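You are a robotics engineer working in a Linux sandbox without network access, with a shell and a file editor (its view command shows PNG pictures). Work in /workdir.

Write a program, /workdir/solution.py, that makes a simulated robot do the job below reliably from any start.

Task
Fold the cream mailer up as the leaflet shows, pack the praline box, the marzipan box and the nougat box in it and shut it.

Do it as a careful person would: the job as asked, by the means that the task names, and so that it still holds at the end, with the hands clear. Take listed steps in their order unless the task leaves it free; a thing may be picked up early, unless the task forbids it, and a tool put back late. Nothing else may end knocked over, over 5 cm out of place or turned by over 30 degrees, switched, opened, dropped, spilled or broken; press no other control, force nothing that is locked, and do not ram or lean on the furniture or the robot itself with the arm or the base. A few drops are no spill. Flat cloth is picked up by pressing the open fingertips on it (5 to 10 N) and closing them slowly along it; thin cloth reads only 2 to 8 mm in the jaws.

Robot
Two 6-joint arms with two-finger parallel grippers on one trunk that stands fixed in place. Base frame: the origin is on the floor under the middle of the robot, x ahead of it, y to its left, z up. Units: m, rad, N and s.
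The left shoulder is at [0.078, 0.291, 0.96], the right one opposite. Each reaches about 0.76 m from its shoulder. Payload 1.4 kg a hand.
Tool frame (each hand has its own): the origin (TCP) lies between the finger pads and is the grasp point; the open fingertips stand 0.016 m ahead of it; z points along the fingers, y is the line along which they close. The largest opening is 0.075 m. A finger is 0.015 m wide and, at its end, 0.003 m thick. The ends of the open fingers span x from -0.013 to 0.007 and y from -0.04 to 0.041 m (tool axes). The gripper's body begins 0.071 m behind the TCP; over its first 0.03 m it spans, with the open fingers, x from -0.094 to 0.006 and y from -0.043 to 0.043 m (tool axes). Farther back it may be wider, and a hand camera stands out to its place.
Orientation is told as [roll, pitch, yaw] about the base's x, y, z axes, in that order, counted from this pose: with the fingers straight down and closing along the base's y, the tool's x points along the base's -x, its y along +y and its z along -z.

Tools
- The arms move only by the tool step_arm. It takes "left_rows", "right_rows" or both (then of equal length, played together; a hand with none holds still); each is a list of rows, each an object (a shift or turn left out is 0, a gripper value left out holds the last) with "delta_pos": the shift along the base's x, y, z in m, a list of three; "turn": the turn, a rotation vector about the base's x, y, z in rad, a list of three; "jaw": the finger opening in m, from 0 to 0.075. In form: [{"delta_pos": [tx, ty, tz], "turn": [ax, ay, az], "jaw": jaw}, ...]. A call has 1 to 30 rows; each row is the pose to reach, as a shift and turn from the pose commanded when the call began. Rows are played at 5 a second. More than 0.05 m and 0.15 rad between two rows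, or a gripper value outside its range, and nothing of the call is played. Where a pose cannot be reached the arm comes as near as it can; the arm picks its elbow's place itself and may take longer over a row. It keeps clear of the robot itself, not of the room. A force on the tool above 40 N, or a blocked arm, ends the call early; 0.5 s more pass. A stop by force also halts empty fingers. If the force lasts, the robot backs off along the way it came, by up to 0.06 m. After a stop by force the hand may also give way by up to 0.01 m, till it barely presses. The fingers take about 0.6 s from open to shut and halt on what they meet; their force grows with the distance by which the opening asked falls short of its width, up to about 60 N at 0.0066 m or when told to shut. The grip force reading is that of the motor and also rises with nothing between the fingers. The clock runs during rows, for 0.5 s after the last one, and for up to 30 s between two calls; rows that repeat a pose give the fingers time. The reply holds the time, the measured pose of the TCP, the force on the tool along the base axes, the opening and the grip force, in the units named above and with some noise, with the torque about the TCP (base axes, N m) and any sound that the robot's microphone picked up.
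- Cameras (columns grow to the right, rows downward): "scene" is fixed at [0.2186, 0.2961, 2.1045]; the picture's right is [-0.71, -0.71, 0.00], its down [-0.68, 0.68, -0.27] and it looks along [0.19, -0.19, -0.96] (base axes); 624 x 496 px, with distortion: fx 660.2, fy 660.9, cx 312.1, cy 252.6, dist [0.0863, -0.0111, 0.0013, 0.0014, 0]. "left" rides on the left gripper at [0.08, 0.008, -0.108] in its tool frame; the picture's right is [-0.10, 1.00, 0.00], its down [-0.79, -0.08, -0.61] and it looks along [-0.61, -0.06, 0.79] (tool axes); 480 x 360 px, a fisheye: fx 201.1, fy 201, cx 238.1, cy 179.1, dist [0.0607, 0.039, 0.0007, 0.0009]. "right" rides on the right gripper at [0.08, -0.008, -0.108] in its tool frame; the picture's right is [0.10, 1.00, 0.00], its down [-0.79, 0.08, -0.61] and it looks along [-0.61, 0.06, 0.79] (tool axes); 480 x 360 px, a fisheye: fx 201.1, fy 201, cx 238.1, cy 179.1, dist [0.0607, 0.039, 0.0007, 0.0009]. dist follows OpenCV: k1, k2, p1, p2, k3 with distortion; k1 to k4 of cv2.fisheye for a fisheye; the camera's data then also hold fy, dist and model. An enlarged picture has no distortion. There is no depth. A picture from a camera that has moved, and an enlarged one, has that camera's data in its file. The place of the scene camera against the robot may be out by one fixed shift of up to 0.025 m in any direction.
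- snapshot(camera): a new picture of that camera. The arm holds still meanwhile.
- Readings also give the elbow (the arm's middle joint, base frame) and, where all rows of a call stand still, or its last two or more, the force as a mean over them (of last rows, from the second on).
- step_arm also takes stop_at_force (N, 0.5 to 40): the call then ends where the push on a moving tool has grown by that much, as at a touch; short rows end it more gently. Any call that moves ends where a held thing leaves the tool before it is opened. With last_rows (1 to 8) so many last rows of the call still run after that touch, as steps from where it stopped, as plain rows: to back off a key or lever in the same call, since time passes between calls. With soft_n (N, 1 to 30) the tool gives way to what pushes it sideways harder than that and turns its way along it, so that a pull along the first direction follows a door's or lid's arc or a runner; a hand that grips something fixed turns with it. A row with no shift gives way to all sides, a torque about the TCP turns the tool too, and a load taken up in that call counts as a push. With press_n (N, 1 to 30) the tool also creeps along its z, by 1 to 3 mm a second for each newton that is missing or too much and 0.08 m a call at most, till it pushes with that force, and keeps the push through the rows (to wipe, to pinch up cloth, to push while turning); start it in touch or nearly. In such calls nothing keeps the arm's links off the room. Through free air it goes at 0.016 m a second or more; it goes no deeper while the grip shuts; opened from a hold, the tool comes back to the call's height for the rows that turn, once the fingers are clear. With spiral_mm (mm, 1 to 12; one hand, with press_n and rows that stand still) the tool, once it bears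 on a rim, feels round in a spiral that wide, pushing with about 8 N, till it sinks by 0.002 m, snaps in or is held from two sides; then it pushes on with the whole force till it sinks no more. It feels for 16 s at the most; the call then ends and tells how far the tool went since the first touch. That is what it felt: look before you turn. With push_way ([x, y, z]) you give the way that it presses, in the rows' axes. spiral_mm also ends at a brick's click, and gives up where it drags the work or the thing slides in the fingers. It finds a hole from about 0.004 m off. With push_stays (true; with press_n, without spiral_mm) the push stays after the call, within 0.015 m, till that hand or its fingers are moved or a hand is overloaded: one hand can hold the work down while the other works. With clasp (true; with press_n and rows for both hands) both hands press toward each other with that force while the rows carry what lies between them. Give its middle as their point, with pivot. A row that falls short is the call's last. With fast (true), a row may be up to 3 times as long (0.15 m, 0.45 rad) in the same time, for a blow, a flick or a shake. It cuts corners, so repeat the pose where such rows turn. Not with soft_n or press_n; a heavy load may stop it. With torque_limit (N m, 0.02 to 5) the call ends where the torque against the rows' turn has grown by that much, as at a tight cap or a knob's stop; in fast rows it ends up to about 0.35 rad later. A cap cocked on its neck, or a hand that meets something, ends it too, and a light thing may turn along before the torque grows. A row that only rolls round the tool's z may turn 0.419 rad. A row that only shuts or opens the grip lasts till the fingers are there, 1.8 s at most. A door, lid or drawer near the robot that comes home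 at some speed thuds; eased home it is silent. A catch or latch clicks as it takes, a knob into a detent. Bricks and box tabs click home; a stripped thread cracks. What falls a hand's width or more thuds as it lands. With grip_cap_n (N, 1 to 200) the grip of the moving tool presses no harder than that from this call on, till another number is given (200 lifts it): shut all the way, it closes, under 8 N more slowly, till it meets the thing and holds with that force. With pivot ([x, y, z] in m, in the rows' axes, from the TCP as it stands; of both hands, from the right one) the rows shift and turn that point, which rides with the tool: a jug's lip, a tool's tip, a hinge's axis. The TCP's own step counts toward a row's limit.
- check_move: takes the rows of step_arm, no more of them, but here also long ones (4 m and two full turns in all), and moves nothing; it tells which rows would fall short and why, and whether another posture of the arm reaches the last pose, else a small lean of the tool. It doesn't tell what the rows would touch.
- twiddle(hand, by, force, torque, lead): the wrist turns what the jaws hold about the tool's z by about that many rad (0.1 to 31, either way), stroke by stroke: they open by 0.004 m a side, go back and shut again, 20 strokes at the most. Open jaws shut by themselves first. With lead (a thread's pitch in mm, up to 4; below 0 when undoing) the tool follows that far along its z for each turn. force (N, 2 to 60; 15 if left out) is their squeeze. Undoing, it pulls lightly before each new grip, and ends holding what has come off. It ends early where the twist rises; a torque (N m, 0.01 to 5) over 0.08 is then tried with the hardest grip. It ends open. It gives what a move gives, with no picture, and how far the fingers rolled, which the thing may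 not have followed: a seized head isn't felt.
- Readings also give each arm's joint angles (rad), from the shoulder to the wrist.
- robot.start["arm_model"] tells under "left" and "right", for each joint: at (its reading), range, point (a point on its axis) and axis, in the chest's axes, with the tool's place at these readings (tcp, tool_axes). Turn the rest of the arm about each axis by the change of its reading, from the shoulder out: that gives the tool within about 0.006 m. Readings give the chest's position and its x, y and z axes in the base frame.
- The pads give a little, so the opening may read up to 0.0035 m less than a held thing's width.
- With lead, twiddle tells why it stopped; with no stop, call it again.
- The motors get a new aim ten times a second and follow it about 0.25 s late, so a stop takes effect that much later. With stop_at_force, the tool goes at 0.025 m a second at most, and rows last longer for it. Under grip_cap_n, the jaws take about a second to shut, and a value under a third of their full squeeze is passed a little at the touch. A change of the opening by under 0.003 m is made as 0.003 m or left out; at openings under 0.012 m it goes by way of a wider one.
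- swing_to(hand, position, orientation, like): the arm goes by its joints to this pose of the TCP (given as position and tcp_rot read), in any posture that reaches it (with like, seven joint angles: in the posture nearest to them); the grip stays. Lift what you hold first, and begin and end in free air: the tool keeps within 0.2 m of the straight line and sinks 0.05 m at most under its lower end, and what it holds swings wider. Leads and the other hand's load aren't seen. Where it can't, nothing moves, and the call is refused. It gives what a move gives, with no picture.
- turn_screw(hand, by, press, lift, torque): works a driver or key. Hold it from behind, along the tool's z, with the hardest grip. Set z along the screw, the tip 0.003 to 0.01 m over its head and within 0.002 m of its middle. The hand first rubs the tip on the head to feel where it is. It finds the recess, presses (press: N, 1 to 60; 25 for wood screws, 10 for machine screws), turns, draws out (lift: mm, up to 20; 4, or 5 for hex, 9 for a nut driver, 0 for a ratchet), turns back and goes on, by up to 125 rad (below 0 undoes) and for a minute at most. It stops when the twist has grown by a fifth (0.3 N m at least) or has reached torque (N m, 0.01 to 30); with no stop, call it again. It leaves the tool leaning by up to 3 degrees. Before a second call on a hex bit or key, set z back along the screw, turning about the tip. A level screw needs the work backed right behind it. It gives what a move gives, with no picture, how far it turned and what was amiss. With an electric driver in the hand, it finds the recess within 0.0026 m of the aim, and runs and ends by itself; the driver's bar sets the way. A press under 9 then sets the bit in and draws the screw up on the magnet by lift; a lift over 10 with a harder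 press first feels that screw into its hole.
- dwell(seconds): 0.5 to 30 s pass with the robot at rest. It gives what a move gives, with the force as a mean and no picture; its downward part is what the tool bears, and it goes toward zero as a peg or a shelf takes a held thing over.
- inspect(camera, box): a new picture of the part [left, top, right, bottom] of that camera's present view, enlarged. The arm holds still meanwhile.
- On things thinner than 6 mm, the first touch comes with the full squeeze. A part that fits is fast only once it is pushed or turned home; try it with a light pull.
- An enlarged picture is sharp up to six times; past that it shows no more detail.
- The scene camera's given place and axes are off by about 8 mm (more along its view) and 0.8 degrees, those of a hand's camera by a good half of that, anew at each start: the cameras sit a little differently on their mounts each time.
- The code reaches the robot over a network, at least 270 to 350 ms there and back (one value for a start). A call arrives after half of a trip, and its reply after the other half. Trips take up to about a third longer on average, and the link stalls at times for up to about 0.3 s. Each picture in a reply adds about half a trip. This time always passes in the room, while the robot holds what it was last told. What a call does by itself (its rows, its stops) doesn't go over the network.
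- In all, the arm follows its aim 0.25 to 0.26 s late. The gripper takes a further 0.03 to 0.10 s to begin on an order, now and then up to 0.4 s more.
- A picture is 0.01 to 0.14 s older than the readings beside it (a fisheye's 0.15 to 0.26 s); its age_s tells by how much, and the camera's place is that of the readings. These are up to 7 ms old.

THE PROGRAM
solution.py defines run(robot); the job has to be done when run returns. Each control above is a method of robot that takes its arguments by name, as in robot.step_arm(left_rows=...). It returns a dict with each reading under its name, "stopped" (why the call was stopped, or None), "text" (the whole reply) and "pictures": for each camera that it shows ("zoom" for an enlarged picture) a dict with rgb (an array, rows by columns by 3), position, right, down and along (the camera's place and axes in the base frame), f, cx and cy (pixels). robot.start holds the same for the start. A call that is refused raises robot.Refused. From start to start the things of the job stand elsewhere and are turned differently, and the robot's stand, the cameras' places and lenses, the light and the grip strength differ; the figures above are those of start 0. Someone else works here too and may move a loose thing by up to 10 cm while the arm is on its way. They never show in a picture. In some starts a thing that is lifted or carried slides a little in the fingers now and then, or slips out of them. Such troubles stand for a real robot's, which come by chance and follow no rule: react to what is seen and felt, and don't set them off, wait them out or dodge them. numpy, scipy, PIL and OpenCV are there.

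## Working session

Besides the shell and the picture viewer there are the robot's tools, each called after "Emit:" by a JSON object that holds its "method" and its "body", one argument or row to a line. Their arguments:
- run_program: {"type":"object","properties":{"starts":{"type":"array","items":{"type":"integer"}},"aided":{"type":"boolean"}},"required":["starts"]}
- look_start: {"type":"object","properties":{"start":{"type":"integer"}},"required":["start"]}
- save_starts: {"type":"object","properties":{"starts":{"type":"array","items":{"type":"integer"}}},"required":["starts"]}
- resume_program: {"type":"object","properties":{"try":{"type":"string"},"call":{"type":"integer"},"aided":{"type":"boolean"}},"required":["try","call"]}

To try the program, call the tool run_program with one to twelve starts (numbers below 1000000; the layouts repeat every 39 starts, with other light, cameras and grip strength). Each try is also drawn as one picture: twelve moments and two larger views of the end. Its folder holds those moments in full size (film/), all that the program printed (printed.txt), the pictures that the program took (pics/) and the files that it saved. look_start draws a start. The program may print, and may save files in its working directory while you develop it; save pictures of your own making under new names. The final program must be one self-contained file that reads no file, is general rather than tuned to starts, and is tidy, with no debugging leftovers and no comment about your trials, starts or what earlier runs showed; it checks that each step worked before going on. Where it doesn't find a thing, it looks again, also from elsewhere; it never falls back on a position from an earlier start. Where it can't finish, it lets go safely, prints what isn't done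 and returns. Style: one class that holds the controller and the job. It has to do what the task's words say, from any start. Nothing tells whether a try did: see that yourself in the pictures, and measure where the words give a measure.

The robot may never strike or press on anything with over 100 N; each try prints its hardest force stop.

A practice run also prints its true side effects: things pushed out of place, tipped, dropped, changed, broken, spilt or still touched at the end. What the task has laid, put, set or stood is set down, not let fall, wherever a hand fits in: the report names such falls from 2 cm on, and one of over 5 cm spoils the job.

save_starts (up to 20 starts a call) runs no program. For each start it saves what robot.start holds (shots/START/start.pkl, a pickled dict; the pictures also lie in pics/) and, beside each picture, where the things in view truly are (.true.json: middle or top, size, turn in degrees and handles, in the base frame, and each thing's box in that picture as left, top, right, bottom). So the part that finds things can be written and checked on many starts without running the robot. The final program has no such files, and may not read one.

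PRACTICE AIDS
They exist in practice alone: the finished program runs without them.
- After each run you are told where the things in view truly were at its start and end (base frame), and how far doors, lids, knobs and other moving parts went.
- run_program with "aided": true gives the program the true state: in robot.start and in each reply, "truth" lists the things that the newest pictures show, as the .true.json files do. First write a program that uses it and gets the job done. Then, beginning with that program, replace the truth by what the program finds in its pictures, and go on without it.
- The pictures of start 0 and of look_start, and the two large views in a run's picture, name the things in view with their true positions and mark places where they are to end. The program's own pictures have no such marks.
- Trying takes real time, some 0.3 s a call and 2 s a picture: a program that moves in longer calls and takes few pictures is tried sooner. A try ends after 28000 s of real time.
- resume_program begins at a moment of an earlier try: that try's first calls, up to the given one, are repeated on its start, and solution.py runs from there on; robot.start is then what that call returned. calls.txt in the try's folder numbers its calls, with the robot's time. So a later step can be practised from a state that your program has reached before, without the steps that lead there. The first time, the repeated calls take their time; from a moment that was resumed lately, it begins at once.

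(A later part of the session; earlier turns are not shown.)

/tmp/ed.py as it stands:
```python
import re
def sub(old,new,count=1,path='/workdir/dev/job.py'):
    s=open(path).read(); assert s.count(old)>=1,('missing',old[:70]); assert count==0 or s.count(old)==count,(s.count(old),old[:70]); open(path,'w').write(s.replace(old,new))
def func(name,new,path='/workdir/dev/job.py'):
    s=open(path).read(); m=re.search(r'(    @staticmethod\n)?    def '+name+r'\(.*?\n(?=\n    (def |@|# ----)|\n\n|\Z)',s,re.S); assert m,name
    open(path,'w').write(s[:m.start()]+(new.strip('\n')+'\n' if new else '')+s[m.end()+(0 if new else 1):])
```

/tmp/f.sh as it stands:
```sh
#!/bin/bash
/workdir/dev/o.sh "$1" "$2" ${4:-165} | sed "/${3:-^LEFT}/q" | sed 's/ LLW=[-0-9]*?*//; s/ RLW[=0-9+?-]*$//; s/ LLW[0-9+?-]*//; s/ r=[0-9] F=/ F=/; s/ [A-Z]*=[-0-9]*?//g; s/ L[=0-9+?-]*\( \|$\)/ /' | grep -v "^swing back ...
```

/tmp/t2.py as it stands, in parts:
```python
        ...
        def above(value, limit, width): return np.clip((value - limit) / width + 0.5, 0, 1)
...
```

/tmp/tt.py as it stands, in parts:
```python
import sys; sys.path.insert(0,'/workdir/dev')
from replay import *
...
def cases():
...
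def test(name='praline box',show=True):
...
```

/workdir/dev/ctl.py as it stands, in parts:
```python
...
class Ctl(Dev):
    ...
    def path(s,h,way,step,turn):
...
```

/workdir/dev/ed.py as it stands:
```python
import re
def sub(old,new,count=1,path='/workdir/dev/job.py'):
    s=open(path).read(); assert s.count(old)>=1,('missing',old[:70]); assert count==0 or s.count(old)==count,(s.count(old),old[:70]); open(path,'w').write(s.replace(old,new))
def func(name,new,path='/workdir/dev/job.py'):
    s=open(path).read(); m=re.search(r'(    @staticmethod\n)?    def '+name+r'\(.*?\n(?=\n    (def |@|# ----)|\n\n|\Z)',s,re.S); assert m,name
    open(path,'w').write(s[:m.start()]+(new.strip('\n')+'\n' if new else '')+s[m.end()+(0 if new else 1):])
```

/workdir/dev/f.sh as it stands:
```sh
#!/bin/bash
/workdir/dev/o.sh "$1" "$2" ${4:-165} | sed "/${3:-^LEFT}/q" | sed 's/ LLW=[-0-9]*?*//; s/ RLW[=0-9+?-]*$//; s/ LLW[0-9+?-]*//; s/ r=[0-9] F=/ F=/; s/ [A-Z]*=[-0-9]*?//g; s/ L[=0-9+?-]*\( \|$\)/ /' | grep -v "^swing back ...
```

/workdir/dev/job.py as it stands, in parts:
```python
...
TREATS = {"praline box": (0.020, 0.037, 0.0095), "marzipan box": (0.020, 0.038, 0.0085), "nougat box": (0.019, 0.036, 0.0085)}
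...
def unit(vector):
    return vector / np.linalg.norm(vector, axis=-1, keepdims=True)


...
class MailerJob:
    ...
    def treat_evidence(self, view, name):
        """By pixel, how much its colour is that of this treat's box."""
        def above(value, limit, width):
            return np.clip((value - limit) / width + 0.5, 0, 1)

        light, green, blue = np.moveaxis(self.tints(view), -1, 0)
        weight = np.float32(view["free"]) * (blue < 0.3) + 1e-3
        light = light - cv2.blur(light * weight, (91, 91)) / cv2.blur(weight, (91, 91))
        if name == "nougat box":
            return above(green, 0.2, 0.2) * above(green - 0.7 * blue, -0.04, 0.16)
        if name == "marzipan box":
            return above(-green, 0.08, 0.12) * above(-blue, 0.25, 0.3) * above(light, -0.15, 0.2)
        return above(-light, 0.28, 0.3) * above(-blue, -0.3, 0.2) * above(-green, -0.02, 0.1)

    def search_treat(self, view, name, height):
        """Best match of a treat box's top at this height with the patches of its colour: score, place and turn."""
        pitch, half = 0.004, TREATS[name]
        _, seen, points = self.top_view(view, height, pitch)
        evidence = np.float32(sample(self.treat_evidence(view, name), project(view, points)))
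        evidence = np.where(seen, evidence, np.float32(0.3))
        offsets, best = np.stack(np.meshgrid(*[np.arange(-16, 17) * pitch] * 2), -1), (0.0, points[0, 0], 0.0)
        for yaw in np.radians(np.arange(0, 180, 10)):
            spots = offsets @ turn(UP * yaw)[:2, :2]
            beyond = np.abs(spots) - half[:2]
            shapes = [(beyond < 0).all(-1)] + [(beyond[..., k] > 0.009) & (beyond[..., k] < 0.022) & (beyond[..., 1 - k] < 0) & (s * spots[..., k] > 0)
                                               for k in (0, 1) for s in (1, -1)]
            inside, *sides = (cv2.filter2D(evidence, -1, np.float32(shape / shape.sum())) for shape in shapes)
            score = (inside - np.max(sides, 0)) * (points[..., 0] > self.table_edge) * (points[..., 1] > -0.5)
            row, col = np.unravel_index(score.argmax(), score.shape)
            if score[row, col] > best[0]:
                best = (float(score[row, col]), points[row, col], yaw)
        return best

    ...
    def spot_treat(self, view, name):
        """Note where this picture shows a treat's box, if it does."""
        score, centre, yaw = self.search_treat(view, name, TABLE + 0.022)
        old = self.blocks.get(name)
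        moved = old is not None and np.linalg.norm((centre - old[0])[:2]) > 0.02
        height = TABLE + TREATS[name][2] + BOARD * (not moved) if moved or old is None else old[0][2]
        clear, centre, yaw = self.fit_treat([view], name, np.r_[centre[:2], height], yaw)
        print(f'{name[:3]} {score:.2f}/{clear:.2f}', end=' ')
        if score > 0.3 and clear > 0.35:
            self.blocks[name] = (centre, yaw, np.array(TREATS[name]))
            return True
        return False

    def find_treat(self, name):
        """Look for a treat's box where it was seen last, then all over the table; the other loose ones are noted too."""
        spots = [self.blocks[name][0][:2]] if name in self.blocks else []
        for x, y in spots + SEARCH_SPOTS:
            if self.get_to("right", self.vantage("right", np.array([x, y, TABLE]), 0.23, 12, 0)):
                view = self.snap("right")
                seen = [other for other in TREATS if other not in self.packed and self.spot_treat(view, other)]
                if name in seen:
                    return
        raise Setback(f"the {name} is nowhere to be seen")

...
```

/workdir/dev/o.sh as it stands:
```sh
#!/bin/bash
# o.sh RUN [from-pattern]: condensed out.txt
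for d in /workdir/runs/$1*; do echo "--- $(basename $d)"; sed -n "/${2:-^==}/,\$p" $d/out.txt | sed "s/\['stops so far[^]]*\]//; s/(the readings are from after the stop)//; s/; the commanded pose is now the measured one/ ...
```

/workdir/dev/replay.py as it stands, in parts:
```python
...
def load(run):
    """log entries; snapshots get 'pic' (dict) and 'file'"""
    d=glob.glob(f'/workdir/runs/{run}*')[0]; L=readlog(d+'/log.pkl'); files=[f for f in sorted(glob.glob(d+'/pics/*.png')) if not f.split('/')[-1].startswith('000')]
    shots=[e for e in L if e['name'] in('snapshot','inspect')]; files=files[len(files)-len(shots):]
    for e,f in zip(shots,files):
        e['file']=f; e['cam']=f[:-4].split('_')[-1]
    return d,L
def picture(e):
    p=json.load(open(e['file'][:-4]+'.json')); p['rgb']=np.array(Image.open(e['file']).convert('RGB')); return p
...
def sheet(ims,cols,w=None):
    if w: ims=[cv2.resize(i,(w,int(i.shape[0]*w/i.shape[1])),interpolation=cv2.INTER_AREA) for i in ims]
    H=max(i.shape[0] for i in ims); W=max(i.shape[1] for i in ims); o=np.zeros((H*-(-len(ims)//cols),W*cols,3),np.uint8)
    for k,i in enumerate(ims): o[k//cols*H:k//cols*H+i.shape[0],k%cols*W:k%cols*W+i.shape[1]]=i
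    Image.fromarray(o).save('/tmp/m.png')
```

```bash
cd /workdir; cat > /tmp/e.py <<'E'
import sys; sys.path.insert(0,'/workdir/dev')
from ed import *
sub('''        return above(-light, 0.28, 0.3) * above(-blue, -0.3, 0.2) * above(-green, -0.02, 0.1)
''','''        lettering = cv2.getStructuringElement(cv2.MORPH_ELLIPSE, (13, 13))
        light, green = (cv2.morphologyEx(part, cv2.MORPH_OPEN, lettering) for part in (light, green))
        return above(-green, 0.09, 0.12) * above(-light, 0.08, 0.2)
''')
sub('''        for yaw in np.radians(np.arange(0, 180, 10)):
            spots = offsets''','''        known = [self.blocks[other][0] for other in (name, *TREATS) if other in self.blocks]
        likely = np.interp(np.linalg.norm(points - known[0], axis=2), (0.15, 0.3), (1, 0.7)) if known else 1
        likely *= (points[..., 0] > self.table_edge) & (points[..., 1] > -0.5) & (unit(points - view["place"])[..., 2] < -0.55)
        for yaw in np.radians(np.arange(0, 180, 10)):
            spots = offsets''')
sub('''(inside - np.max(sides, 0)) * (points[..., 0] > self.table_edge) * (points[..., 1] > -0.5)''','''(inside - np.max(sides, 0)) * likely''')
sub("if score > 0.3 and clear > 0.35:","if score > 0.45 and clear > 0.3:")
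sub("seen = [other for other in TREATS if other not in self.packed","seen = [other for other in reversed(TREATS) if other not in self.packed")
E
python3 /tmp/e.py; python3 - <<'E' | cut -c1-700
import sys; sys.path.insert(0,'/tmp')
from tt import *
for c in (C:=cases()): c[1]['blocks']={}
import tt; tt.cases=lambda:C
for n in TREATS: test(n,n!='praline box')
E
```

```text
 praline box 49 min [0.28 0.28] med [0.84 0.61] false max [0.58 0.49] err [4.83 0.48] [13.2   8.82]
6_start19#41 0.98/0.54 false 0.10/0.22 6,-10 3 | 8_start19#41 0.99/0.53 false 0.10/0.17 6,-9 1 | 3_start23#231 0.90/0.78 false 0.11/0.30 12,6 0 | 3_start23#365 0.92/0.77 false 0.11/0.34 4,-7 0 | 3_start7#164 0.97/0.66 false 0.11/0.10 11,7 -1 | s8 0.99/0.79 false 0.45/0.45 -11,-8 -5 | s13 0.98/0.71 false 0.35/0.33 -7,4 1 | s17 0.34/0.29 false 0.08/0.00 5,16 -3 | s22 0.70/0.37 false 0.10/0.04 39,-21 -1 | s30 0.38/0.73 false 0.09/0.05 -15,-43 4 | 
 marzipan box 44 min [0.34 0.29] med [0.97 0.78] false max [0.53 0.46] err [5.23 0.57] [13.2   2.57]
8_start0#37 0.85/0.84 false 0.08/0.10 -4,-6 -1 | 3_start23#231 0.85/0.82 false 0.08/0.00 13,5 1 | 3_start23#365 0.86/0.82 false 0.09/0.09 5,-8 1 | s17 0.45/0.42 false 0.09/0.03 8,11 -2 | s22 0.16/0.26 false 0.07/0.10 17,-7 -89 | s23 0.48/0.51 false 0.07/0.00 -19,-1 -14 | s29 0.48/0.61 false 0.07/0.00 0,5 -8 | s33 0.27/0.84 false 0.07/0.00 -4,-10 0 | 
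 nougat box 35 min [0.16 0.26] med [0.85 0.79] false max [0.12 0.35] err [5.95 0.57] [13.93  1.3 ]
```

Emit:
{"method": "run_program", "body": {
  "starts": [0,12,28,5],
  "aided": true
}}

```text
start 0: the program ran to its end; ended at 2064 s after 637 calls; force stops 0; side effects: none; picture: runs/064_start0/film.png
truly, at the start (base frame, m): cream mailer middle [0.488, 0.235, 0.721], turned -97.0 degrees; praline box middle [0.468, -0.24, 0.739], turned 34.0 degrees; cream mailer inside top [0.492, 0.234, 0.723], turned -97.0 degrees; marzipan box middle [0.532, -0.196, 0.738], turned 34.0 degrees; nougat box middle [0.597, -0.153, 0.738], turned 34.0 degrees; cream mailer right front ear middle [0.391, 0.138, 0.721], turned to -0.0 degrees (shut 90.0, open 0.0); cream mailer front wall middle [0.404, 0.246, 0.721], turned to 0.0 degrees (shut 90.0, open 0.0); cream mailer right outer wall middle [0.473, 0.116, 0.721], turned to -0.0 degrees (shut 90.0, open 0.0); cream mailer right wall top middle [0.468, 0.081, 0.721], turned to 0.0 degrees (shut 90.0, open 0.0); cream mailer right inner wall middle [0.464, 0.047, 0.721], turned to 0.0 degrees (shut 90.0, open 0.0); cream mailer left front ear middle [0.419, 0.353, 0.721], turned to -0.0 degrees (shut 90.0, open 0.0); cream mailer right back ear middle [0.558, 0.116, 0.721], turned to 0.0 degrees (shut 90.0, open 0.0); cream mailer left outer wall middle [0.504, 0.354, 0.721], turned to -0.0 degrees (shut 90.0, open 0.0); cream mailer back wall middle [0.573, 0.224, 0.721], turned to -0.0 degrees (shut 90.0, open 0.0); cream mailer left wall top middle [0.508, 0.388, 0.721], turned to 0.0 degrees (shut 90.0, open 0.0); treats board middle [0.532, -0.196, 0.725], turned 34.0 degrees
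truly, at the end (base frame, m): cream mailer middle [0.254, 0.17, 0.028], turned -93.0 degrees; praline box middle [0.256, 0.23, 0.031], turned 87.0 degrees; cream mailer inside top [0.258, 0.17, 0.029], turned -93.0 degrees; marzipan box middle [0.253, 0.124, 0.045], turned 82.0 degrees; nougat box middle [0.273, 0.189, 0.031], turned 87.0 degrees; treats board middle [0.532, -0.196, 0.725], turned 34.0 degrees
truly, parts that move: cream mailer right front ear turns from 90 (shut) to 0 (open) degrees: -0 at the start, -0 to 157.4 on the way, 89.5 at the end; cream mailer front wall turns from 90 (shut) to 0 (open) degrees: 0 at the start, 0 to 111.2 on the way, 89.7 at the end; cream mailer right outer wall turns from 90 (shut) to 0 (open) degrees: -0 at the start, -0 to 90.4 on the way, 89.6 at the end; cream mailer right wall top turns from 90 (shut) to 0 (open) degrees: 0 at the start, -0.2 to 98.2 on the way, 82.6 at the end; cream mailer right inner wall turns from 90 (shut) to 0 (open) degrees: 0 at the start, 0 to 103.6 on the way, 96.7 at the end; cream mailer left front ear turns from 90 (shut) to 0 (open) degrees: -0 at the start, -0.1 to 158.7 on the way, 89.5 at the end; cream mailer right back ear turns from 90 (shut) to 0 (open) degrees: 0 at the start, -64.4 to 160.2 on the way, 89.5 at the end; cream mailer left outer wall turns from 90 (shut) to 0 (open) degrees: -0 at the start, -0 to 90.4 on the way, 89.6 at the end

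start 12: the program ran to its end; ended at 680 s after 237 calls; force stops 0; side effects: none; picture: runs/064_start12/film.png
truly, at the start (base frame, m): cream mailer middle [0.421, 0.167, 0.721], turned -84.0 degrees; praline box middle [0.623, -0.085, 0.739], turned -102.0 degrees; cream mailer inside top [0.425, 0.168, 0.723], turned -84.0 degrees; marzipan box middle [0.607, -0.161, 0.738], turned -102.0 degrees; nougat box middle [0.59, -0.237, 0.738], turned -102.0 degrees; cream mailer front wall middle [0.336, 0.158, 0.721], turned to 0.0 degrees (shut 90.0, open 0.0); cream mailer right front ear middle [0.348, 0.05, 0.721], turned to -0.0 degrees (shut 90.0, open 0.0); cream mailer right outer wall middle [0.433, 0.048, 0.721], turned to -0.0 degrees (shut 90.0, open 0.0); cream mailer left front ear middle [0.326, 0.267, 0.721], turned to -0.0 degrees (shut 90.0, open 0.0); cream mailer right wall top middle [0.437, 0.013, 0.721], turned to 0.0 degrees (shut 90.0, open 0.0); cream mailer right inner wall middle [0.441, -0.021, 0.721], turned to 0.0 degrees (shut 90.0, open 0.0); cream mailer left outer wall middle [0.408, 0.287, 0.721], turned to -0.0 degrees (shut 90.0, open 0.0); cream mailer back wall middle [0.506, 0.176, 0.721], turned to -0.0 degrees (shut 90.0, open 0.0); cream mailer right back ear middle [0.516, 0.068, 0.721], turned to 0.0 degrees (shut 90.0, open 0.0); cream mailer left wall top middle [0.405, 0.321, 0.721], turned to 0.0 degrees (shut 90.0, open 0.0); cream mailer left back ear middle [0.493, 0.284, 0.721], turned to 0.0 degrees (shut 90.0, open 0.0)
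truly, at the end (base frame, m): cream mailer middle [0.459, 0.225, 0.721], turned -108.0 degrees; praline box middle [0.623, -0.085, 0.739], turned -102.0 degrees; cream mailer inside top [0.463, 0.223, 0.723], turned -108.0 degrees; marzipan box middle [0.607, -0.161, 0.738], turned -102.0 degrees; nougat box middle [0.59, -0.237, 0.738], turned -102.0 degrees; cream mailer right lid wing middle [0.522, 0.1, 0.829], turned to -0.8 degrees (shut 90.0, open 0.0); cream mailer tuck flap middle [0.584, 0.185, 0.901], turned to -1.3 degrees (shut 90.0, open 0.0); cream mailer left front ear middle [0.418, 0.352, 0.74], turned to 1.3 degrees (shut 90.0, open 0.0); cream mailer right back ear middle [0.492, 0.101, 0.748], turned to -12.2 degrees (shut 90.0, open 0.0); cream mailer lid middle [0.551, 0.196, 0.829], turned to -5.3 degrees (shut 90.0, open 0.0); cream mailer left lid wing middle [0.582, 0.291, 0.829], turned to -1.1 degrees (shut 90.0, open 0.0); cream mailer right inner wall middle [0.402, 0.044, 0.722], turned to -0.0 degrees (shut 90.0, open 0.0); cream mailer right wall top middle [0.413, 0.077, 0.722], turned to 0.1 degrees (shut 90.0, open 0.0); cream mailer right outer wall middle [0.423, 0.11, 0.722], turned to 0.1 degrees (shut 90.0, open 0.0); cream mailer front wall middle [0.384, 0.249, 0.74], turned to 35.9 degrees (shut 90.0, open 0.0); cream mailer left outer wall middle [0.496, 0.339, 0.721], turned to -0.0 degrees (shut 90.0, open 0.0)
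truly, parts that move: cream mailer front wall turns from 90 (shut) to 0 (open) degrees: 0 at the start, 0 to 62.3 on the way, 35.9 at the end; cream mailer right front ear turns from 90 (shut) to 0 (open) degrees: -0 at the start, -0 to 0.1 on the way, 0.1 at the end; cream mailer right outer wall turns from 90 (shut) to 0 (open) degrees: -0 at the start, -0 to 0.9 on the way, 0.1 at the end; cream mailer left front ear turns from 90 (shut) to 0 (open) degrees: -0 at the start, -0 to 3.1 on the way, 1.3 at the end; cream mailer right wall top turns from 90 (shut) to 0 (open) degrees: 0 at the start, 0 to 0.1 on the way, 0.1 at the end; cream mailer right inner wall turns from 90 (shut) to 0 (open) degrees: 0 at the start, 0 to 0 on the way, -0 at the end; cream mailer left outer wall turns from 90 (shut) to 0 (open) degrees: -0 at the start, -0 to 3.4 on the way, -0 at the end; cream mailer back wall turns from 90 (shut) to 0 (open) degrees: -0 at the start, -0 to 147.1 on the way, 70.8 at the end

start 28: the program ran to its end; ended at 1482 s after 501 calls; force stops 0; side effects: none; picture: runs/064_start28/film.png
truly, at the start (base frame, m): cream mailer middle [0.397, 0.241, 0.721], turned -155.0 degrees; praline box middle [0.45, -0.134, 0.739], turned -177.0 degrees; cream mailer inside top [0.399, 0.237, 0.723], turned -155.0 degrees; marzipan box middle [0.372, -0.138, 0.738], turned -177.0 degrees; nougat box middle [0.294, -0.142, 0.738], turned -177.0 degrees; cream mailer right back ear middle [0.334, 0.119, 0.721], turned to 0.0 degrees (shut 90.0, open 0.0); cream mailer right outer wall middle [0.288, 0.19, 0.721], turned to -0.0 degrees (shut 90.0, open 0.0); cream mailer back wall middle [0.433, 0.163, 0.721], turned to -0.0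 degrees (shut 90.0, open 0.0); cream mailer right wall top middle [0.257, 0.175, 0.721], turned to 0.0 degrees (shut 90.0, open 0.0); treats board middle [0.372, -0.138, 0.725], turned -177.0 degrees; cream mailer right inner wall middle [0.226, 0.161, 0.721], turned to 0.0 degrees (shut 90.0, open 0.0); cream mailer right front ear middle [0.263, 0.271, 0.721], turned to -0.0 degrees (shut 90.0, open 0.0); cream mailer right lid wing middle [0.378, 0.045, 0.721], turned to 0.0 degrees (shut 90.0, open 0.0); cream mailer front wall middle [0.361, 0.318, 0.721], turned to 0.0 degrees (shut 90.0, open 0.0); cream mailer lid middle [0.469, 0.087, 0.721], turned to -0.0 degrees (shut 90.0, open 0.0); cream mailer left back ear middle [0.531, 0.21, 0.721], turned to 0.0 degrees (shut 90.0, open 0.0)
truly, at the end (base frame, m): cream mailer middle [0.417, 0.118, 0.721], turned -89.0 degrees; praline box middle [0.421, 0.17, 0.732], turned 94.0 degrees; cream mailer inside top [0.421, 0.118, 0.723], turned -89.0 degrees; marzipan box middle [0.419, 0.072, 0.731], turned 90.0 degrees; nougat box middle [0.417, 0.12, 0.731], turned 92.0 degrees; cream mailer right lid wing middle [0.416, 0.041, 0.797], turned to 90.9 degrees (shut 90.0, open 0.0); cream mailer left lid wing middle [0.413, 0.194, 0.797], turned to 92.4 degrees (shut 90.0, open 0.0); cream mailer right wall top middle [0.419, 0.033, 0.785], turned to 82.3 degrees (shut 90.0, open 0.0); cream mailer left wall top middle [0.416, 0.203, 0.785], turned to 81.2 degrees (shut 90.0, open 0.0); cream mailer tuck flap middle [0.364, 0.117, 0.83], turned to 72.7 degrees (shut 90.0, open 0.0); cream mailer right outer wall middle [0.419, 0.029, 0.753], turned to 89.6 degrees (shut 90.0, open 0.0); cream mailer left outer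 wall middle [0.416, 0.206, 0.753], turned to 89.6 degrees (shut 90.0, open 0.0); cream mailer lid middle [0.428, 0.118, 0.816], turned to 52.4 degrees (shut 90.0, open 0.0); treats board middle [0.372, -0.138, 0.725], turned -177.0 degrees; cream mailer front wall middle [0.364, 0.117, 0.753], turned to 90.7 degrees (shut 90.0, open 0.0); cream mailer back wall middle [0.471, 0.119, 0.753], turned to 91.0 degrees (shut 90.0, open 0.0)
truly, parts that move: cream mailer right back ear turns from 90 (shut) to 0 (open) degrees: 0 at the start, -60 to 162.1 on the way, 89.5 at the end; cream mailer right outer wall turns from 90 (shut) to 0 (open) degrees: -0 at the start, -0 to 90.4 on the way, 89.6 at the end; cream mailer back wall turns from 90 (shut) to 0 (open) degrees: -0 at the start, -0 to 155.4 on the way, 91 at the end; cream mailer right wall top turns from 90 (shut) to 0 (open) degrees: 0 at the start, 0 to 98 on the way, 82.3 at the end; cream mailer right inner wall turns from 90 (shut) to 0 (open) degrees: 0 at the start, 0 to 110.2 on the way, 97 at the end; cream mailer right front ear turns from 90 (shut) to 0 (open) degrees: -0 at the start, -0 to 152.5 on the way, 89.5 at the end; cream mailer right lid wing turns from 90 (shut) to 0 (open) degrees: 0 at the start, -18.7 to 172 on the way, 90.9 at the end; cream mailer front wall turns from 90 (shut) to 0 (open) degrees: 0 at the start, 0 to 110.9 on the way, 90.7 at the end

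start 5: the program ran to its end; ended at 710 s after 227 calls; force stops 0; side effects: none; picture: runs/064_start5/film.png
truly, at the start (base frame, m): cream mailer middle [0.335, 0.194, 0.721], turned 140.0 degrees; praline box middle [0.362, -0.311, 0.739], turned 115.0 degrees; cream mailer inside top [0.333, 0.191, 0.723], turned 140.0 degrees; marzipan box middle [0.329, -0.24, 0.738], turned 115.0 degrees; nougat box middle [0.297, -0.169, 0.738], turned 115.0 degrees; treats board middle [0.329, -0.24, 0.725], turned 115.0 degrees; cream mailer back wall middle [0.28, 0.128, 0.721], turned to -0.0 degrees (shut 90.0, open 0.0); cream mailer left back ear middle [0.364, 0.059, 0.721], turned to 0.0 degrees (shut 90.0, open 0.0); cream mailer lid middle [0.226, 0.064, 0.721], turned to -0.0 degrees (shut 90.0, open 0.0); cream mailer left outer wall middle [0.427, 0.116, 0.721], turned to -0.0 degrees (shut 90.0, open 0.0); cream mailer left lid wing middle [0.303, -0.001, 0.721], turned to 0.0 degrees (shut 90.0, open 0.0); cream mailer left wall top middle [0.454, 0.094, 0.721], turned to 0.0 degrees (shut 90.0, open 0.0); cream mailer right back ear middle [0.198, 0.199, 0.721], turned to 0.0 degrees (shut 90.0, open 0.0); cream mailer front wall middle [0.39, 0.259, 0.721], turned to 0.0 degrees (shut 90.0, open 0.0); cream mailer right lid wing middle [0.149, 0.129, 0.721], turned to -0.0 degrees (shut 90.0, open 0.0); cream mailer left inner wall middle [0.48, 0.072, 0.721], turned to 0.0 degrees (shut 90.0, open 0.0)
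truly, at the end (base frame, m): cream mailer middle [0.404, 0.188, 0.721], turned -86.0 degrees; praline box middle [0.362, -0.311, 0.739], turned 115.0 degrees; cream mailer inside top [0.408, 0.189, 0.723], turned -86.0 degrees; marzipan box middle [0.329, -0.24, 0.738], turned 115.0 degrees; nougat box middle [0.297, -0.169, 0.738], turned 115.0 degrees; cream mailer left lid wing middle [0.484, 0.295, 0.83], turned to 0.1 degrees (shut 90.0, open 0.0); cream mailer right lid wing middle [0.499, 0.095, 0.83], turned to 2.0 degrees (shut 90.0, open 0.0); cream mailer tuck flap middle [0.53, 0.198, 0.9], turned to 0.1 degrees (shut 90.0, open 0.0); cream mailer lid middle [0.492, 0.195, 0.83], turned to -21.4 degrees (shut 90.0, open 0.0); cream mailer right front ear middle [0.333, 0.074, 0.737], turned to 0.1 degrees (shut 90.0, open 0.0); cream mailer left back ear middle [0.46, 0.301, 0.751], turned to -15.8 degrees (shut 90.0, open 0.0); cream mailer right back ear middle [0.477, 0.086, 0.751], turned to -15.8 degrees (shut 90.0, open 0.0); cream mailer left wall top middle [0.393, 0.343, 0.722], turned to -0.0 degrees (shut 90.0, open 0.0); cream mailer left front ear middle [0.317, 0.291, 0.738], turned to 1.3 degrees (shut 90.0, open 0.0); cream mailer left inner wall middle [0.39, 0.377, 0.722], turned to 0.0 degrees (shut 90.0, open 0.0); cream mailer right wall top middle [0.416, 0.034, 0.722], turned to 0.1 degrees (shut 90.0, open 0.0)
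truly, parts that move: cream mailer back wall turns from 90 (shut) to 0 (open) degrees: -0 at the start, -0 to 147.5 on the way, 82.6 at the end; cream mailer left back ear turns from 90 (shut) to 0 (open) degrees: 0 at the start, -15.9 to 0.1 on the way, -15.8 at the end; cream mailer lid turns from 90 (shut) to 0 (open) degrees: -0 at the start, -44.4 to 7.5 on the way, -21.4 at the end; cream mailer left outer wall turns from 90 (shut) to 0 (open) degrees: -0 at the start, -0 to 4.9 on the way, 0.5 at the end; cream mailer left lid wing turns from 90 (shut) to 0 (open) degrees: 0 at the start, 0 to 0.1 on the way, 0.1 at the end; cream mailer left wall top turns from 90 (shut) to 0 (open) degrees: 0 at the start, -0.1 to 0.2 on the way, -0 at the end; cream mailer right back ear turns from 90 (shut) to 0 (open) degrees: 0 at the start, -30.1 to 0.1 on the way, -15.8 at the end; cream mailer front wall turns from 90 (shut) to 0 (open) degrees: 0 at the start, 0 to 61.7 on the way, 31.2 at the end
```

```bash
cd /workdir; dev/f.sh 064_start12 "raising the wing" "^LEFT" 175 | head -30; dev/f.sh 064_start5 "raising the front" "^LEFT" 175 | head -14
```

```text
--- 064_start12
== #49 105s raising the wing
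#58 rl fit95 371,192,-106 e-6,2,0
#67 lr fit92 364,200,-112 e-6,2,0
wing [ 17.2 -24.1 95.5] [ 17. -34. 92.5] hold [-50. 181. 4.] 10.000000000000012
#71 r fit98 364,200,-112 e-6,1,0
#73 peak 203s r=117,180,41 e=2,-1,-4 F=-0.1,-0.0,0.7 w=28 | 364,200,-112
#76 r fit97 364,200,-112 e-5,0,0
#78 peak 92 215s r=76,183,48 e=-1,2,4 F=-1.1,-0.7,1.1 w=32 | 364,200,-112
#84 lr fit92 364,200,-112 e-5,2,0
== #84 234s raising the back wall
back 162.0 [113.6 171.3 0. ] [-1. -0.3 0. ] [-30. -34. 4.]
#88 r fit92 366,199,-112 e-6,1,0
#93 peak 162,-62,-15,-75,-75 274s r=110,-10,93 e=-2,-3,18 F=-10.3,0.1,-16.2 w=2 | 362,202,-112 BW=144 RBE=-22 LBE=-22 
#95 peak 162,-62,-15,-75,-75 306s r=110,-11,91 e=-3,-5,15 F=-9.0,0.4,-15.6 w=2 | 363,202,-112 BW=147 RBE=-28 LBE=-28 
#101 l fit79 407,195,-91 e-5,2,0 BW80+7 RBE-14-3 LBE-14-10 
crease [420. 200. -92.] 75.0 [-15. -82. 4.] [-38.3 -33.3 86.2]
#105 peak 75 352s r=117,-96,188 e=5,25,14 F=-0.6,-6.9,0.6 w=2 ['the left forearm leant on something, up to 8 N'] | 384,179,-102 tilt54 FW=49 BW=71 RBE=-14 
#113 lr fit78 391,182,-83 e-5,4,0 FW18-1? BW73+5? RBE-14-2 LBE-13-6 
== #113 378s creasing the front wall
#116 r fit52 391,182,-83 e-15,-4,1 FW18+1? BW73+3 RBE-14-1 LBE-13-4 
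#124 l fit52 414,204,-92 e-3,-2,-1 tilt6 FW18+3 BW71+0 RBE-12-3 LBE-13-3? 
crease [420. 200. -92.] 75.0 [-65. -82. 4.] [-19.9 -49.6 84.5]
#128 peak 75 430s r=102,-92,155 e=2,3,-6 F=3.3,-5.2,2.9 w=2 | 377,200,-96 tilt63 FW=62 BW=80 RBE=-12 LBE=-12 
#135 lr fit87 416,202,-91 e-7,4,0 FW25-1? BW69+1? RBE-12-1 LBE-12-1 
== #135 453s raising the front wall
front [0.4 0.9 0. ] 76 118 hold [64. 16. 4.] [ 20.4 -34. 91.8]
#139 l fit81 416,203,-91 e-5,0,-0 FW25-0 BW69+1 RBE-12-1 LBE-12-0? 
 stumble stopped in row 17 (right hand): the arm was blocked (hand on something
 stumble stopped in row 4 (right hand): the arm was blocked (hand on something 
--- 064_start5
== #138 458s raising the front wall
front [0. 1. 0.] 62 116 hold [64. 4. 4.] [39.1 -0. 92.1]
#143 l fit92 404,187,-86 e2,6,1 BW83+1 LBE-16+1? RBE-16-0 FW24-1
Setback in raising the front wall: the left hand fell short.
#159 rl fit92 404,187,-86 e1,6,1 BW83+0? LBE-16-0 RBE-16+0 FW31-2?
== #159 520s raising the front wall
front [0. 1. 0.] 62 116 hold [64. 4. 4.] [39.1 -0. 92.1]
#164 l fit86 404,188,-86 e3,6,2 BW83+0 LBE-16+1? RBE-16+0 FW31-1
Setback in raising the front wall: the left hand fell short.
#182 rl fit92 404,188,-86 e2,6,1 BW83+1? LBE-16-0 RBE-16+0 FW31-1?
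== #182 584s raising the front wall
front [0. 1. 0.] 62 116 hold [64. 4. 4.] [39.1 0. 92.1]
#187 l fit88 404,188,-86 e3,6,1 BW83-0 LBE-16+1? RBE-16+0 FW31-1
```

```bash
cd /workdir; grep "^==\|Setback\|stumble\|LEFT\|inside" runs/064_start0/out.txt | sed 's/; the commanded.*//' | cut -c1-150 | tr '\n' ';' | sed 's/== //g'; echo; echo; grep "^==\|Setback\|stumble\|LEFT\|inside" runs/064_start28/out.txt | sed 's/; the commanded.*//' | cut -c1-150| tr '\n' ';'| sed 's/== //g'
```

```text
#43 95s raising the wing;#78 221s raising the back wall;#106 359s raising the front wall;#126 424s holding the front wall for the right side;#151 526s turning the right front ear in;#162 561s turning the right back ear in;Setback in turning the right back ear in: the right hand cannot reach [ 0.5 -0.   0.8] [ 0.3  1.5  0.2  1.3  0.6 -0.7].;#174 599s holding the front wall for the right side;#249 944s turning the right back ear in;#264 991s rolling the right side up;#288 1067s pressing the right side home;#293 1080s holding the front wall for the left side;#304 1108s turning the left front ear in;#315 1142s turning the left back ear in;#329 1184s rolling the left side up;#341 1230s pressing the left side home;#346 1243s packing the praline box;   inside 62 15140 {'pra': 4132, 'mar': 1320, 'nou': 0, 'car': 5948, 'sha': 3740};#374 1303s packing the marzipan box;   inside 64 15124 {'pra': 4612, 'mar': 3856, 'nou': 0, 'car': 3696, 'sha': 2960};#400 1361s packing the nougat box;Setback in packing the nougat box: stopped in row 6 (right hand): the held thing left the tool;#418 1403s packing the nougat box;   inside 64 15136 {'pra': 5412, 'mar': 4256, 'nou': 0, 'car': 2956, 'sha': 2512};   inside 62 13948 {'pra': 4064, 'mar': 3668, 'nou': 0, 'car': 4112, 'sha': 2104};   inside 67 15128 {'pra': 4056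, 'mar': 4288, 'nou': 2476, 'car': 780, 'sha': 3528};#448 1474s folding the tuck;Setback in folding the tuck: the left hand cannot reach [0.4 0.1 0.8] [ 0.1  0.6  2.8 -1.5  1.1  1.2].;#508 1655s folding the tuck;Setback in folding the tuck: the mailer is not where it was.;#550 1783s folding the tuck;#581 1880s folding the right wing;#607 1956s shutting the lid;LEFT None 2062.5;

#50 103s raising the wing;#88 237s raising the back wall;#116 374s raising the front wall;#135 436s holding the front wall for the right side;#155 526s turning the right front ear in;#165 559s turning the right back ear in;#178 599s rolling the right side up;#203 677s pressing the right side home;#208 689s holding the front wall for the left side;#220 719s turning the left front ear in;#231 752s turning the left back ear in;#245 792s rolling the left side up;#261 842s pressing the left side home;#266 854s packing the praline box;   inside 65 15124 {'pra': 2828, 'mar': 508, 'nou': 0, 'car': 5232, 'sha': 6556};#293 914s packing the marzipan box;   inside 65 15116 {'pra': 3832, 'mar': 3376, 'nou': 0, 'car': 2888, 'sha': 5020};#320 974s packing the nougat box;   inside 65 15128 {'pra': 3828, 'mar': 3220, 'nou': 3332, 'car': 672, 'sha': 4076};#349 1036s folding the tuck;#384 1149s folding the right wing;#412 1230s shutting the lid;#433 1290s shutting the lid;#455 1354s shutting the lid;#478 1416s shutting the lid;LEFT shutting the lid 1480.7;
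```

```bash
cd /workdir; sed -n '/== #607/,$p' runs/064_start0/out.txt | sed 's/ [LR][FBOWI][EWT]=[0-9]*?*//g; s/ [FB]W=[0-9]*?*//g' | cut -c1-190; echo; sed -n '/== #412/,/== #455/p' runs/064_start28/out.txt | sed 's/ [LR][FBOI][EW]=[0-9]*?*//g; s/ [FB]W=[0-9]*?*//g; s/ [LR]WT=[0-9]*?*//g' | cut -c1-190
```

```text
== #607 1956s shutting the lid
shut left (-45, -90, 0)
#613 peak  1972s r=112,-16,37 e=24,-16,-30 r=7 F=2.0,-0.5,2.7 w=0   | 360,133,-87 LLW=94 L=-28 RLW=96 TF=85
#615 l fit64 360,133,-87 e-9,-1,0 LLW94+1 L-28+2 RLW96-2 TF85-1
#619 peak 46,84 1990s l=-44,3,119 e=1,0,-1 r=1 F=-0.2,0.0,1.0 w=75   | 314,128,-86 tilt12 LLW=94 L=-20 RLW=96 TF=85
#620 peak 46,122 1995s l=-47,2,121 e=-2,-1,2 r=1 F=-0.2,0.6,-1.1 w=49   | 306,127,-87 tilt14 LLW=94 L=-21 RLW=96 TF=100
#623 peak 66,122 2002s l=-43,-3,111 e=2,9,13 r=4 F=-0.1,1.0,-10.1 w=49   | 284,126,-87 LLW=94 L=5 RLW=96 TF=111
#624 peak  2008s l=-41,-2,82 e=4,19,14 r=4 F=0.9,-1.5,-21.6 w=72   | 283,125,-87 LLW=94 L=-15 RLW=96 TF=109
#629 rl fit28 254,170,-93 e97,-38,6 tilt17 LLW94+1? L-11+101? RLW96-1? TF82+3?
#633 rl fit24 254,170,-93 e97,-38,6 tilt17 LLW94+1? L-11+101? RLW96-1? TF82+3?
#637 rl fit32 254,170,-93 e38,35,2 tilt17 LLW94+1? L-11+103? RLW96-2? TF82+0?
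LEFT None 2062.5

== #412 1230s shutting the lid
shut left (-10, -90, -16)
#415 peak  1241s r=90,-2,67 e=2,-2,-0 r=1 F=-0.3,0.4,-8.2 w=0   | 400,109,-84 RLW=91 L=-22 TF=92 LLW=93?
#418 l fit65 400,109,-84 e7,-0,-1 RLW91-0 L-22+4 TF92-5 LLW93-1
#423 peak 46,87 1262s l=-11,5,121 e=-1,2,1 r=1 F=0.8,-3.0,-1.1 w=75   | 400,109,-84 RLW=91 L=42 TF=91 LLW=93
#424 peak 46,122 1266s l=-5,-7,114 e=4,-10,-5 r=3 F=-0.2,-1.0,-1.4 w=33   | 398,110,-83 RLW=91 L=51 TF=119 LLW=93
#427 peak 66,122 1273s l=-11,-23,86 e=-1,-10,-12 r=3 F=-1.0,0.9,-1.3 w=33   | 398,112,-83 RLW=91 L=75 TF=113 LLW=92
#428 peak  1279s l=-14,-7,73 e=-4,14,5 r=3 F=-0.4,-0.2,-7.1 w=72   | 401,113,-83 RLW=91 L=85 TF=64 LLW=92
#433 rl fit68 400,113,-83 e9,2,-0 RLW91+4 L49+4 TF73+2 LLW92+2
== #433 1290s shutting the lid
shut left (-45, -90, 0)
#439 peak  1309s r=107,-9,39 e=19,-9,-28 r=6 F=0.4,0.1,1.1 w=0   | 400,113,-83 RLW=91 L=49 TF=73 LLW=92?
#441 l fit79 400,113,-83 e3,1,-1 RLW91+4 L49+3 TF73+1 LLW92-2
#445 peak 46,74 1324s l=-45,4,119 e=0,1,-0 r=0 F=0.8,-0.6,2.3 w=75   | 400,113,-83 RLW=91 L=49 TF=73 LLW=92
#446 peak 46,122 1329s l=-44,-13,118 e=1,-16,-2 r=3 F=-0.3,1.3,-2.3 w=30   | 400,114,-83 RLW=91 L=54 TF=89 LLW=92
#449 peak 66,122 1336s l=-48,-20,92 e=-3,-7,-7 r=1 F=-0.5,3.7,-3.1 w=30   | 405,115,-85 RLW=91 L=73 TF=90 LLW=92
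#450 peak  1342s l=-41,-5,71 e=4,16,3 r=3 F=-0.1,1.2,-9.9 w=72   | 407,115,-85 RLW=91 L=85 TF=62 LLW=92
#455 rl fit75 406,116,-85 e9,1,-0 RLW91+5 L51+3 TF73-2 LLW92+2
== #455 1354s shutting the lid
```

```bash
cd /workdir; python3 - <<'E'
import sys; sys.path.insert(0,'/workdir/dev')
from replay import *
ims=[]
for run,lo,hi in (('064_start0',604,640),('064_start28',410,434)):
    d,L=load(run)
    S=[e for e in L if 'file' in e and lo<=e['call']<=hi]
    print([(e['call'],e['cam']) for e in S])
    for e in (S[:3]+S[-1:]):
        im=picture(e)['rgb'].copy(); cv2.putText(im,str(e['call']),(4,14),0,.5,(255,255,0),1); ims.append(im)
sheet(ims,4,380)
E
```

```text
[(606, 'left'), (607, 'right'), (615, 'left'), (628, 'right'), (629, 'left'), (632, 'right'), (633, 'left'), (636, 'right'), (637, 'left')]
[(411, 'left'), (412, 'right'), (418, 'left'), (432, 'right'), (433, 'left')]
```

View /tmp/m.png

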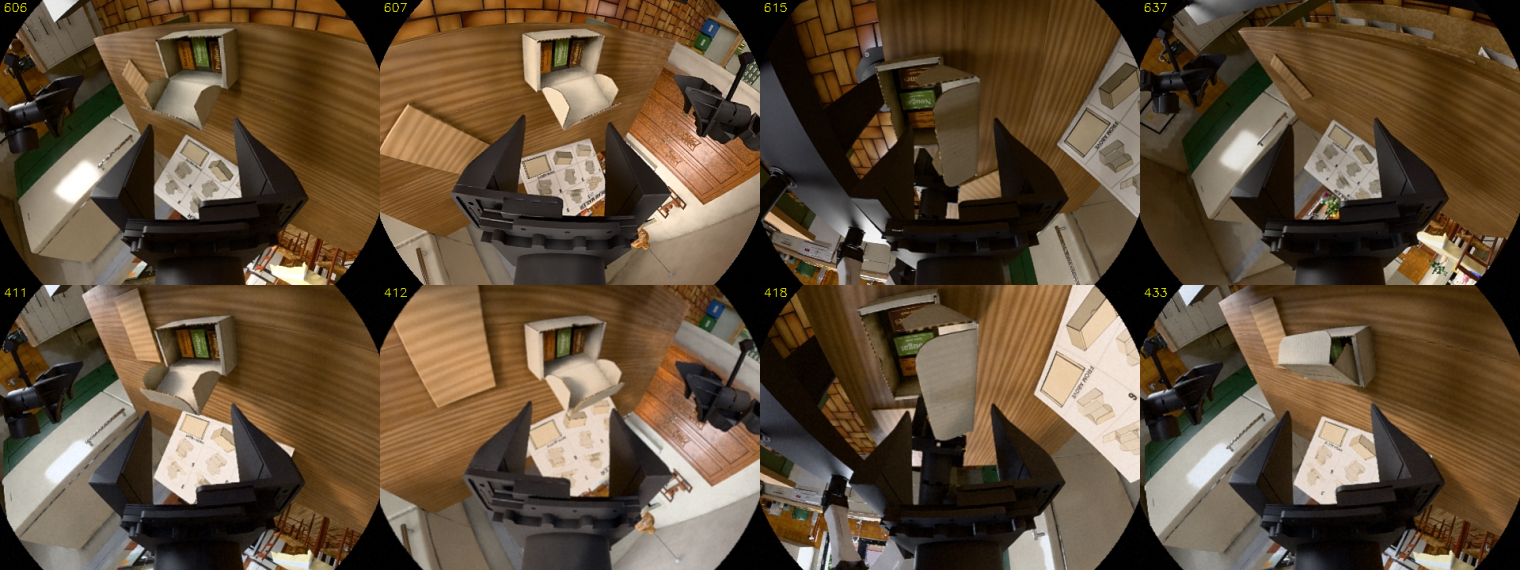

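```bash
cd /workdir
F='s/ [LR][FBOWI][EWT][=0-9+?-]*//g; s/ [FB]W=[0-9]*?*//g; s/; the commanded.*//'; sed -n '/== #126/,/== #151/p;/== #162/,/== #249/p' runs/064_start0/out.txt | sed "$F" | cut -c1-120 | grep -v "^swing"; sed -n '/== #400/,/== #418/p;/== #448/,/== #550/p' runs/064_start0/out.txt | sed "$F" | cut -c1-130
```

```text
== #126 424s holding the front wall for the right side
#129 l fit88 437,202,-91 e-8,-1,0 FW59+2 BW85-1 L-28+1
  tight way left 185.0
#142 lr fit86 444,141,-90 e-9,-0,-0 FW60-4? BW84-0? L-28+0
side [395. 110. -90.] [ -26.2 -106.     0. ] [0.8 0.6 0. ]
#144 l fit75 444,141,-90 e-7,0,-0 FW60-0 BW84+0 L-28-0
#151 r fit89 411,113,-90 e-9,-1,1 FW86-0 BW81-0 L-30-0
== #151 526s turning the right front ear in
== #162 561s turning the right back ear in
#165 r fit76 410,113,-90 e-5,3,1 FW86-0 BW81+1 L-30+3?
Setback in turning the right back ear in: the right hand cannot reach [ 0.5 -0.   0.8] [ 0.3  1.5  0.2  1.3  0.6 -0.7].
#174 rl fit88 412,119,-91 e-9,1,0 FW62-4? BW81-0? L-30-0
== #174 599s holding the front wall for the right side
#176 l fit85 412,119,-91 e-7,0,0 FW62+1 BW81+0 L-30-0
#185 lr fit88 417,179,-90 e-10,0,-0 FW62-4? BW81+0? L-30-0
#188 l fit86 417,179,-90 e-7,-1,-0 FW62+1 BW81-1 L-30+1
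#199 lr fit88 419,178,-91 e-10,-0,0 FW62-4? BW81-0? L-30-0
#202 l fit86 419,178,-91 e-8,-2,0 FW62+1 BW81-1 L-30+1
#211 lr fit88 419,181,-91 e-10,-0,1 FW62-4? BW81-0? L-30+0
#214 l fit86 419,181,-91 e-7,1,1 FW62+1 BW81-1 L-30+1
#226 lr fit88 419,180,-90 e-9,-0,-0 FW62-4? BW81-0? L-30+0
#229 l fit84 419,180,-90 e-7,0,-0 FW62+1 BW81-1 L-30+1
#240 lr fit89 420,181,-90 e-9,-1,-0 FW62-4? BW81-0? L-30+0
side [395. 110. -90.] [ -51.3 -103.9    0. ] [0.7 0.7 0. ]
#242 l fit66 420,181,-90 e-7,-2,-0 FW62+0 BW81-1 L-30+1
#249 r fit87 410,119,-89 e-9,-2,-0 FW87+1 BW80-0 L-31-0
== #249 944s turning the right back ear in
== #400 1361s packing the nougat box
nou 0.83/0.79 nougat box (192, 27, 0, 0) 0
nou 0.79/0.71 #408 peak  1383s r=300,149,15 e=0,-2,-4 r=0 F=0.2,0.2,-0.1 w=37   | 409,122,-82 L=-29 RLW=3
Setback in packing the nougat box: stopped in row 6 (right hand): the held thing left the tool
#418 rl fit77 409,122,-82 e-7,-0,-0 L-29+2 RLW3+2
== #418 1403s packing the nougat box
== #448 1474s folding the tuck
#450 l fit61 409,122,-83 e-5,-2,0 L-29+1 RLW3+1?
#461 lr fit81 389,95,-89 e-5,-1,-0 L-29+1 RLW3+1
#463 l fit71 389,95,-89 e-6,-3,-0 L-29+1
#471 lr fit80 388,95,-90 e-4,-1,1 L-29+1
flaps lid -18 [ 68. 161.   0.] [-1.  -0.2  0. ]
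#473 r fit67 388,95,-90 e-7,-3,-0 L-29+2 RLW3+1
swing tuck -26,-21,94 0,-21,98 -0,-21,98 -0,-21,98 -0,-21,98 -0,-21,98 -0,-21,98 -0,-41,91
#478 l fit72 391,95,-90 e-7,-2,0 L-20+1 RLW1+3
#486 peak 164 1592s l=27,81,146 e=2,20,16 r=5 F=-0.4,-8.4,1.0 w=0   | 364,98,-85 L=-21 TF=50
swing left wing -91,-16,39 -91,-16,39 -91,-16,39 -76,-35,54 -76,-35,54 -76,-35,54 -73,-53,43 -67,-70,26
#490 l fit43 363,98,-86 e-2,-3,0 L-23+5 TF20-2
Setback in folding the tuck: the left hand cannot reach [0.4 0.1 0.8] [ 0.1  0.6  2.8 -1.5  1.1  1.2].
#508 rl fit79 366,97,-87 e-6,-1,0 LLW84+1 L-32+3 TF20+1
== #508 1655s folding the tuck
#510 l fit69 366,97,-87 e-6,-3,0 LLW84+0 L-32+1 TF20+0?
#519 lr fit81 383,130,-91 e-5,-0,1 LLW84+1 L-31+2? TF20+1
flaps lid -18 [ 68. 161.   0.] [-1.  -0.1  0. ]
#521 r fit64 383,130,-91 e-9,-3,0 LLW84-3 L-31+2 TF20-0
swing tuck -26,-21,94 0,-21,98 -0,-21,98 -0,-21,98 -0,-21,98 -0,-21,98 -0,-21,98 -0,-41,91
#526 l fit85 387,131,-91 e-8,-2,-0 LLW84-1 L-20+1 TF20+1
#534 peak 164 1735s l=28,81,145 e=3,20,15 r=5 F=-0.5,-6.5,2.9 w=0   | 358,131,-86 LLW=84 L=-21 TF=50
swing left wing -76,-35,54 -76,-35,54 -76,-35,54 -76,-35,54 -76,-35,54
#538 l fit53 358,131,-86 e-3,2,-1 LLW84+1 L-23+3 TF23+3
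Setback in folding the tuck: the mailer is not where it was.
#550 rl fit80 358,131,-86 e-6,-0,-0 LLW84+1 L-26+2 TF23+0
== #550 1783s folding the tuck
```

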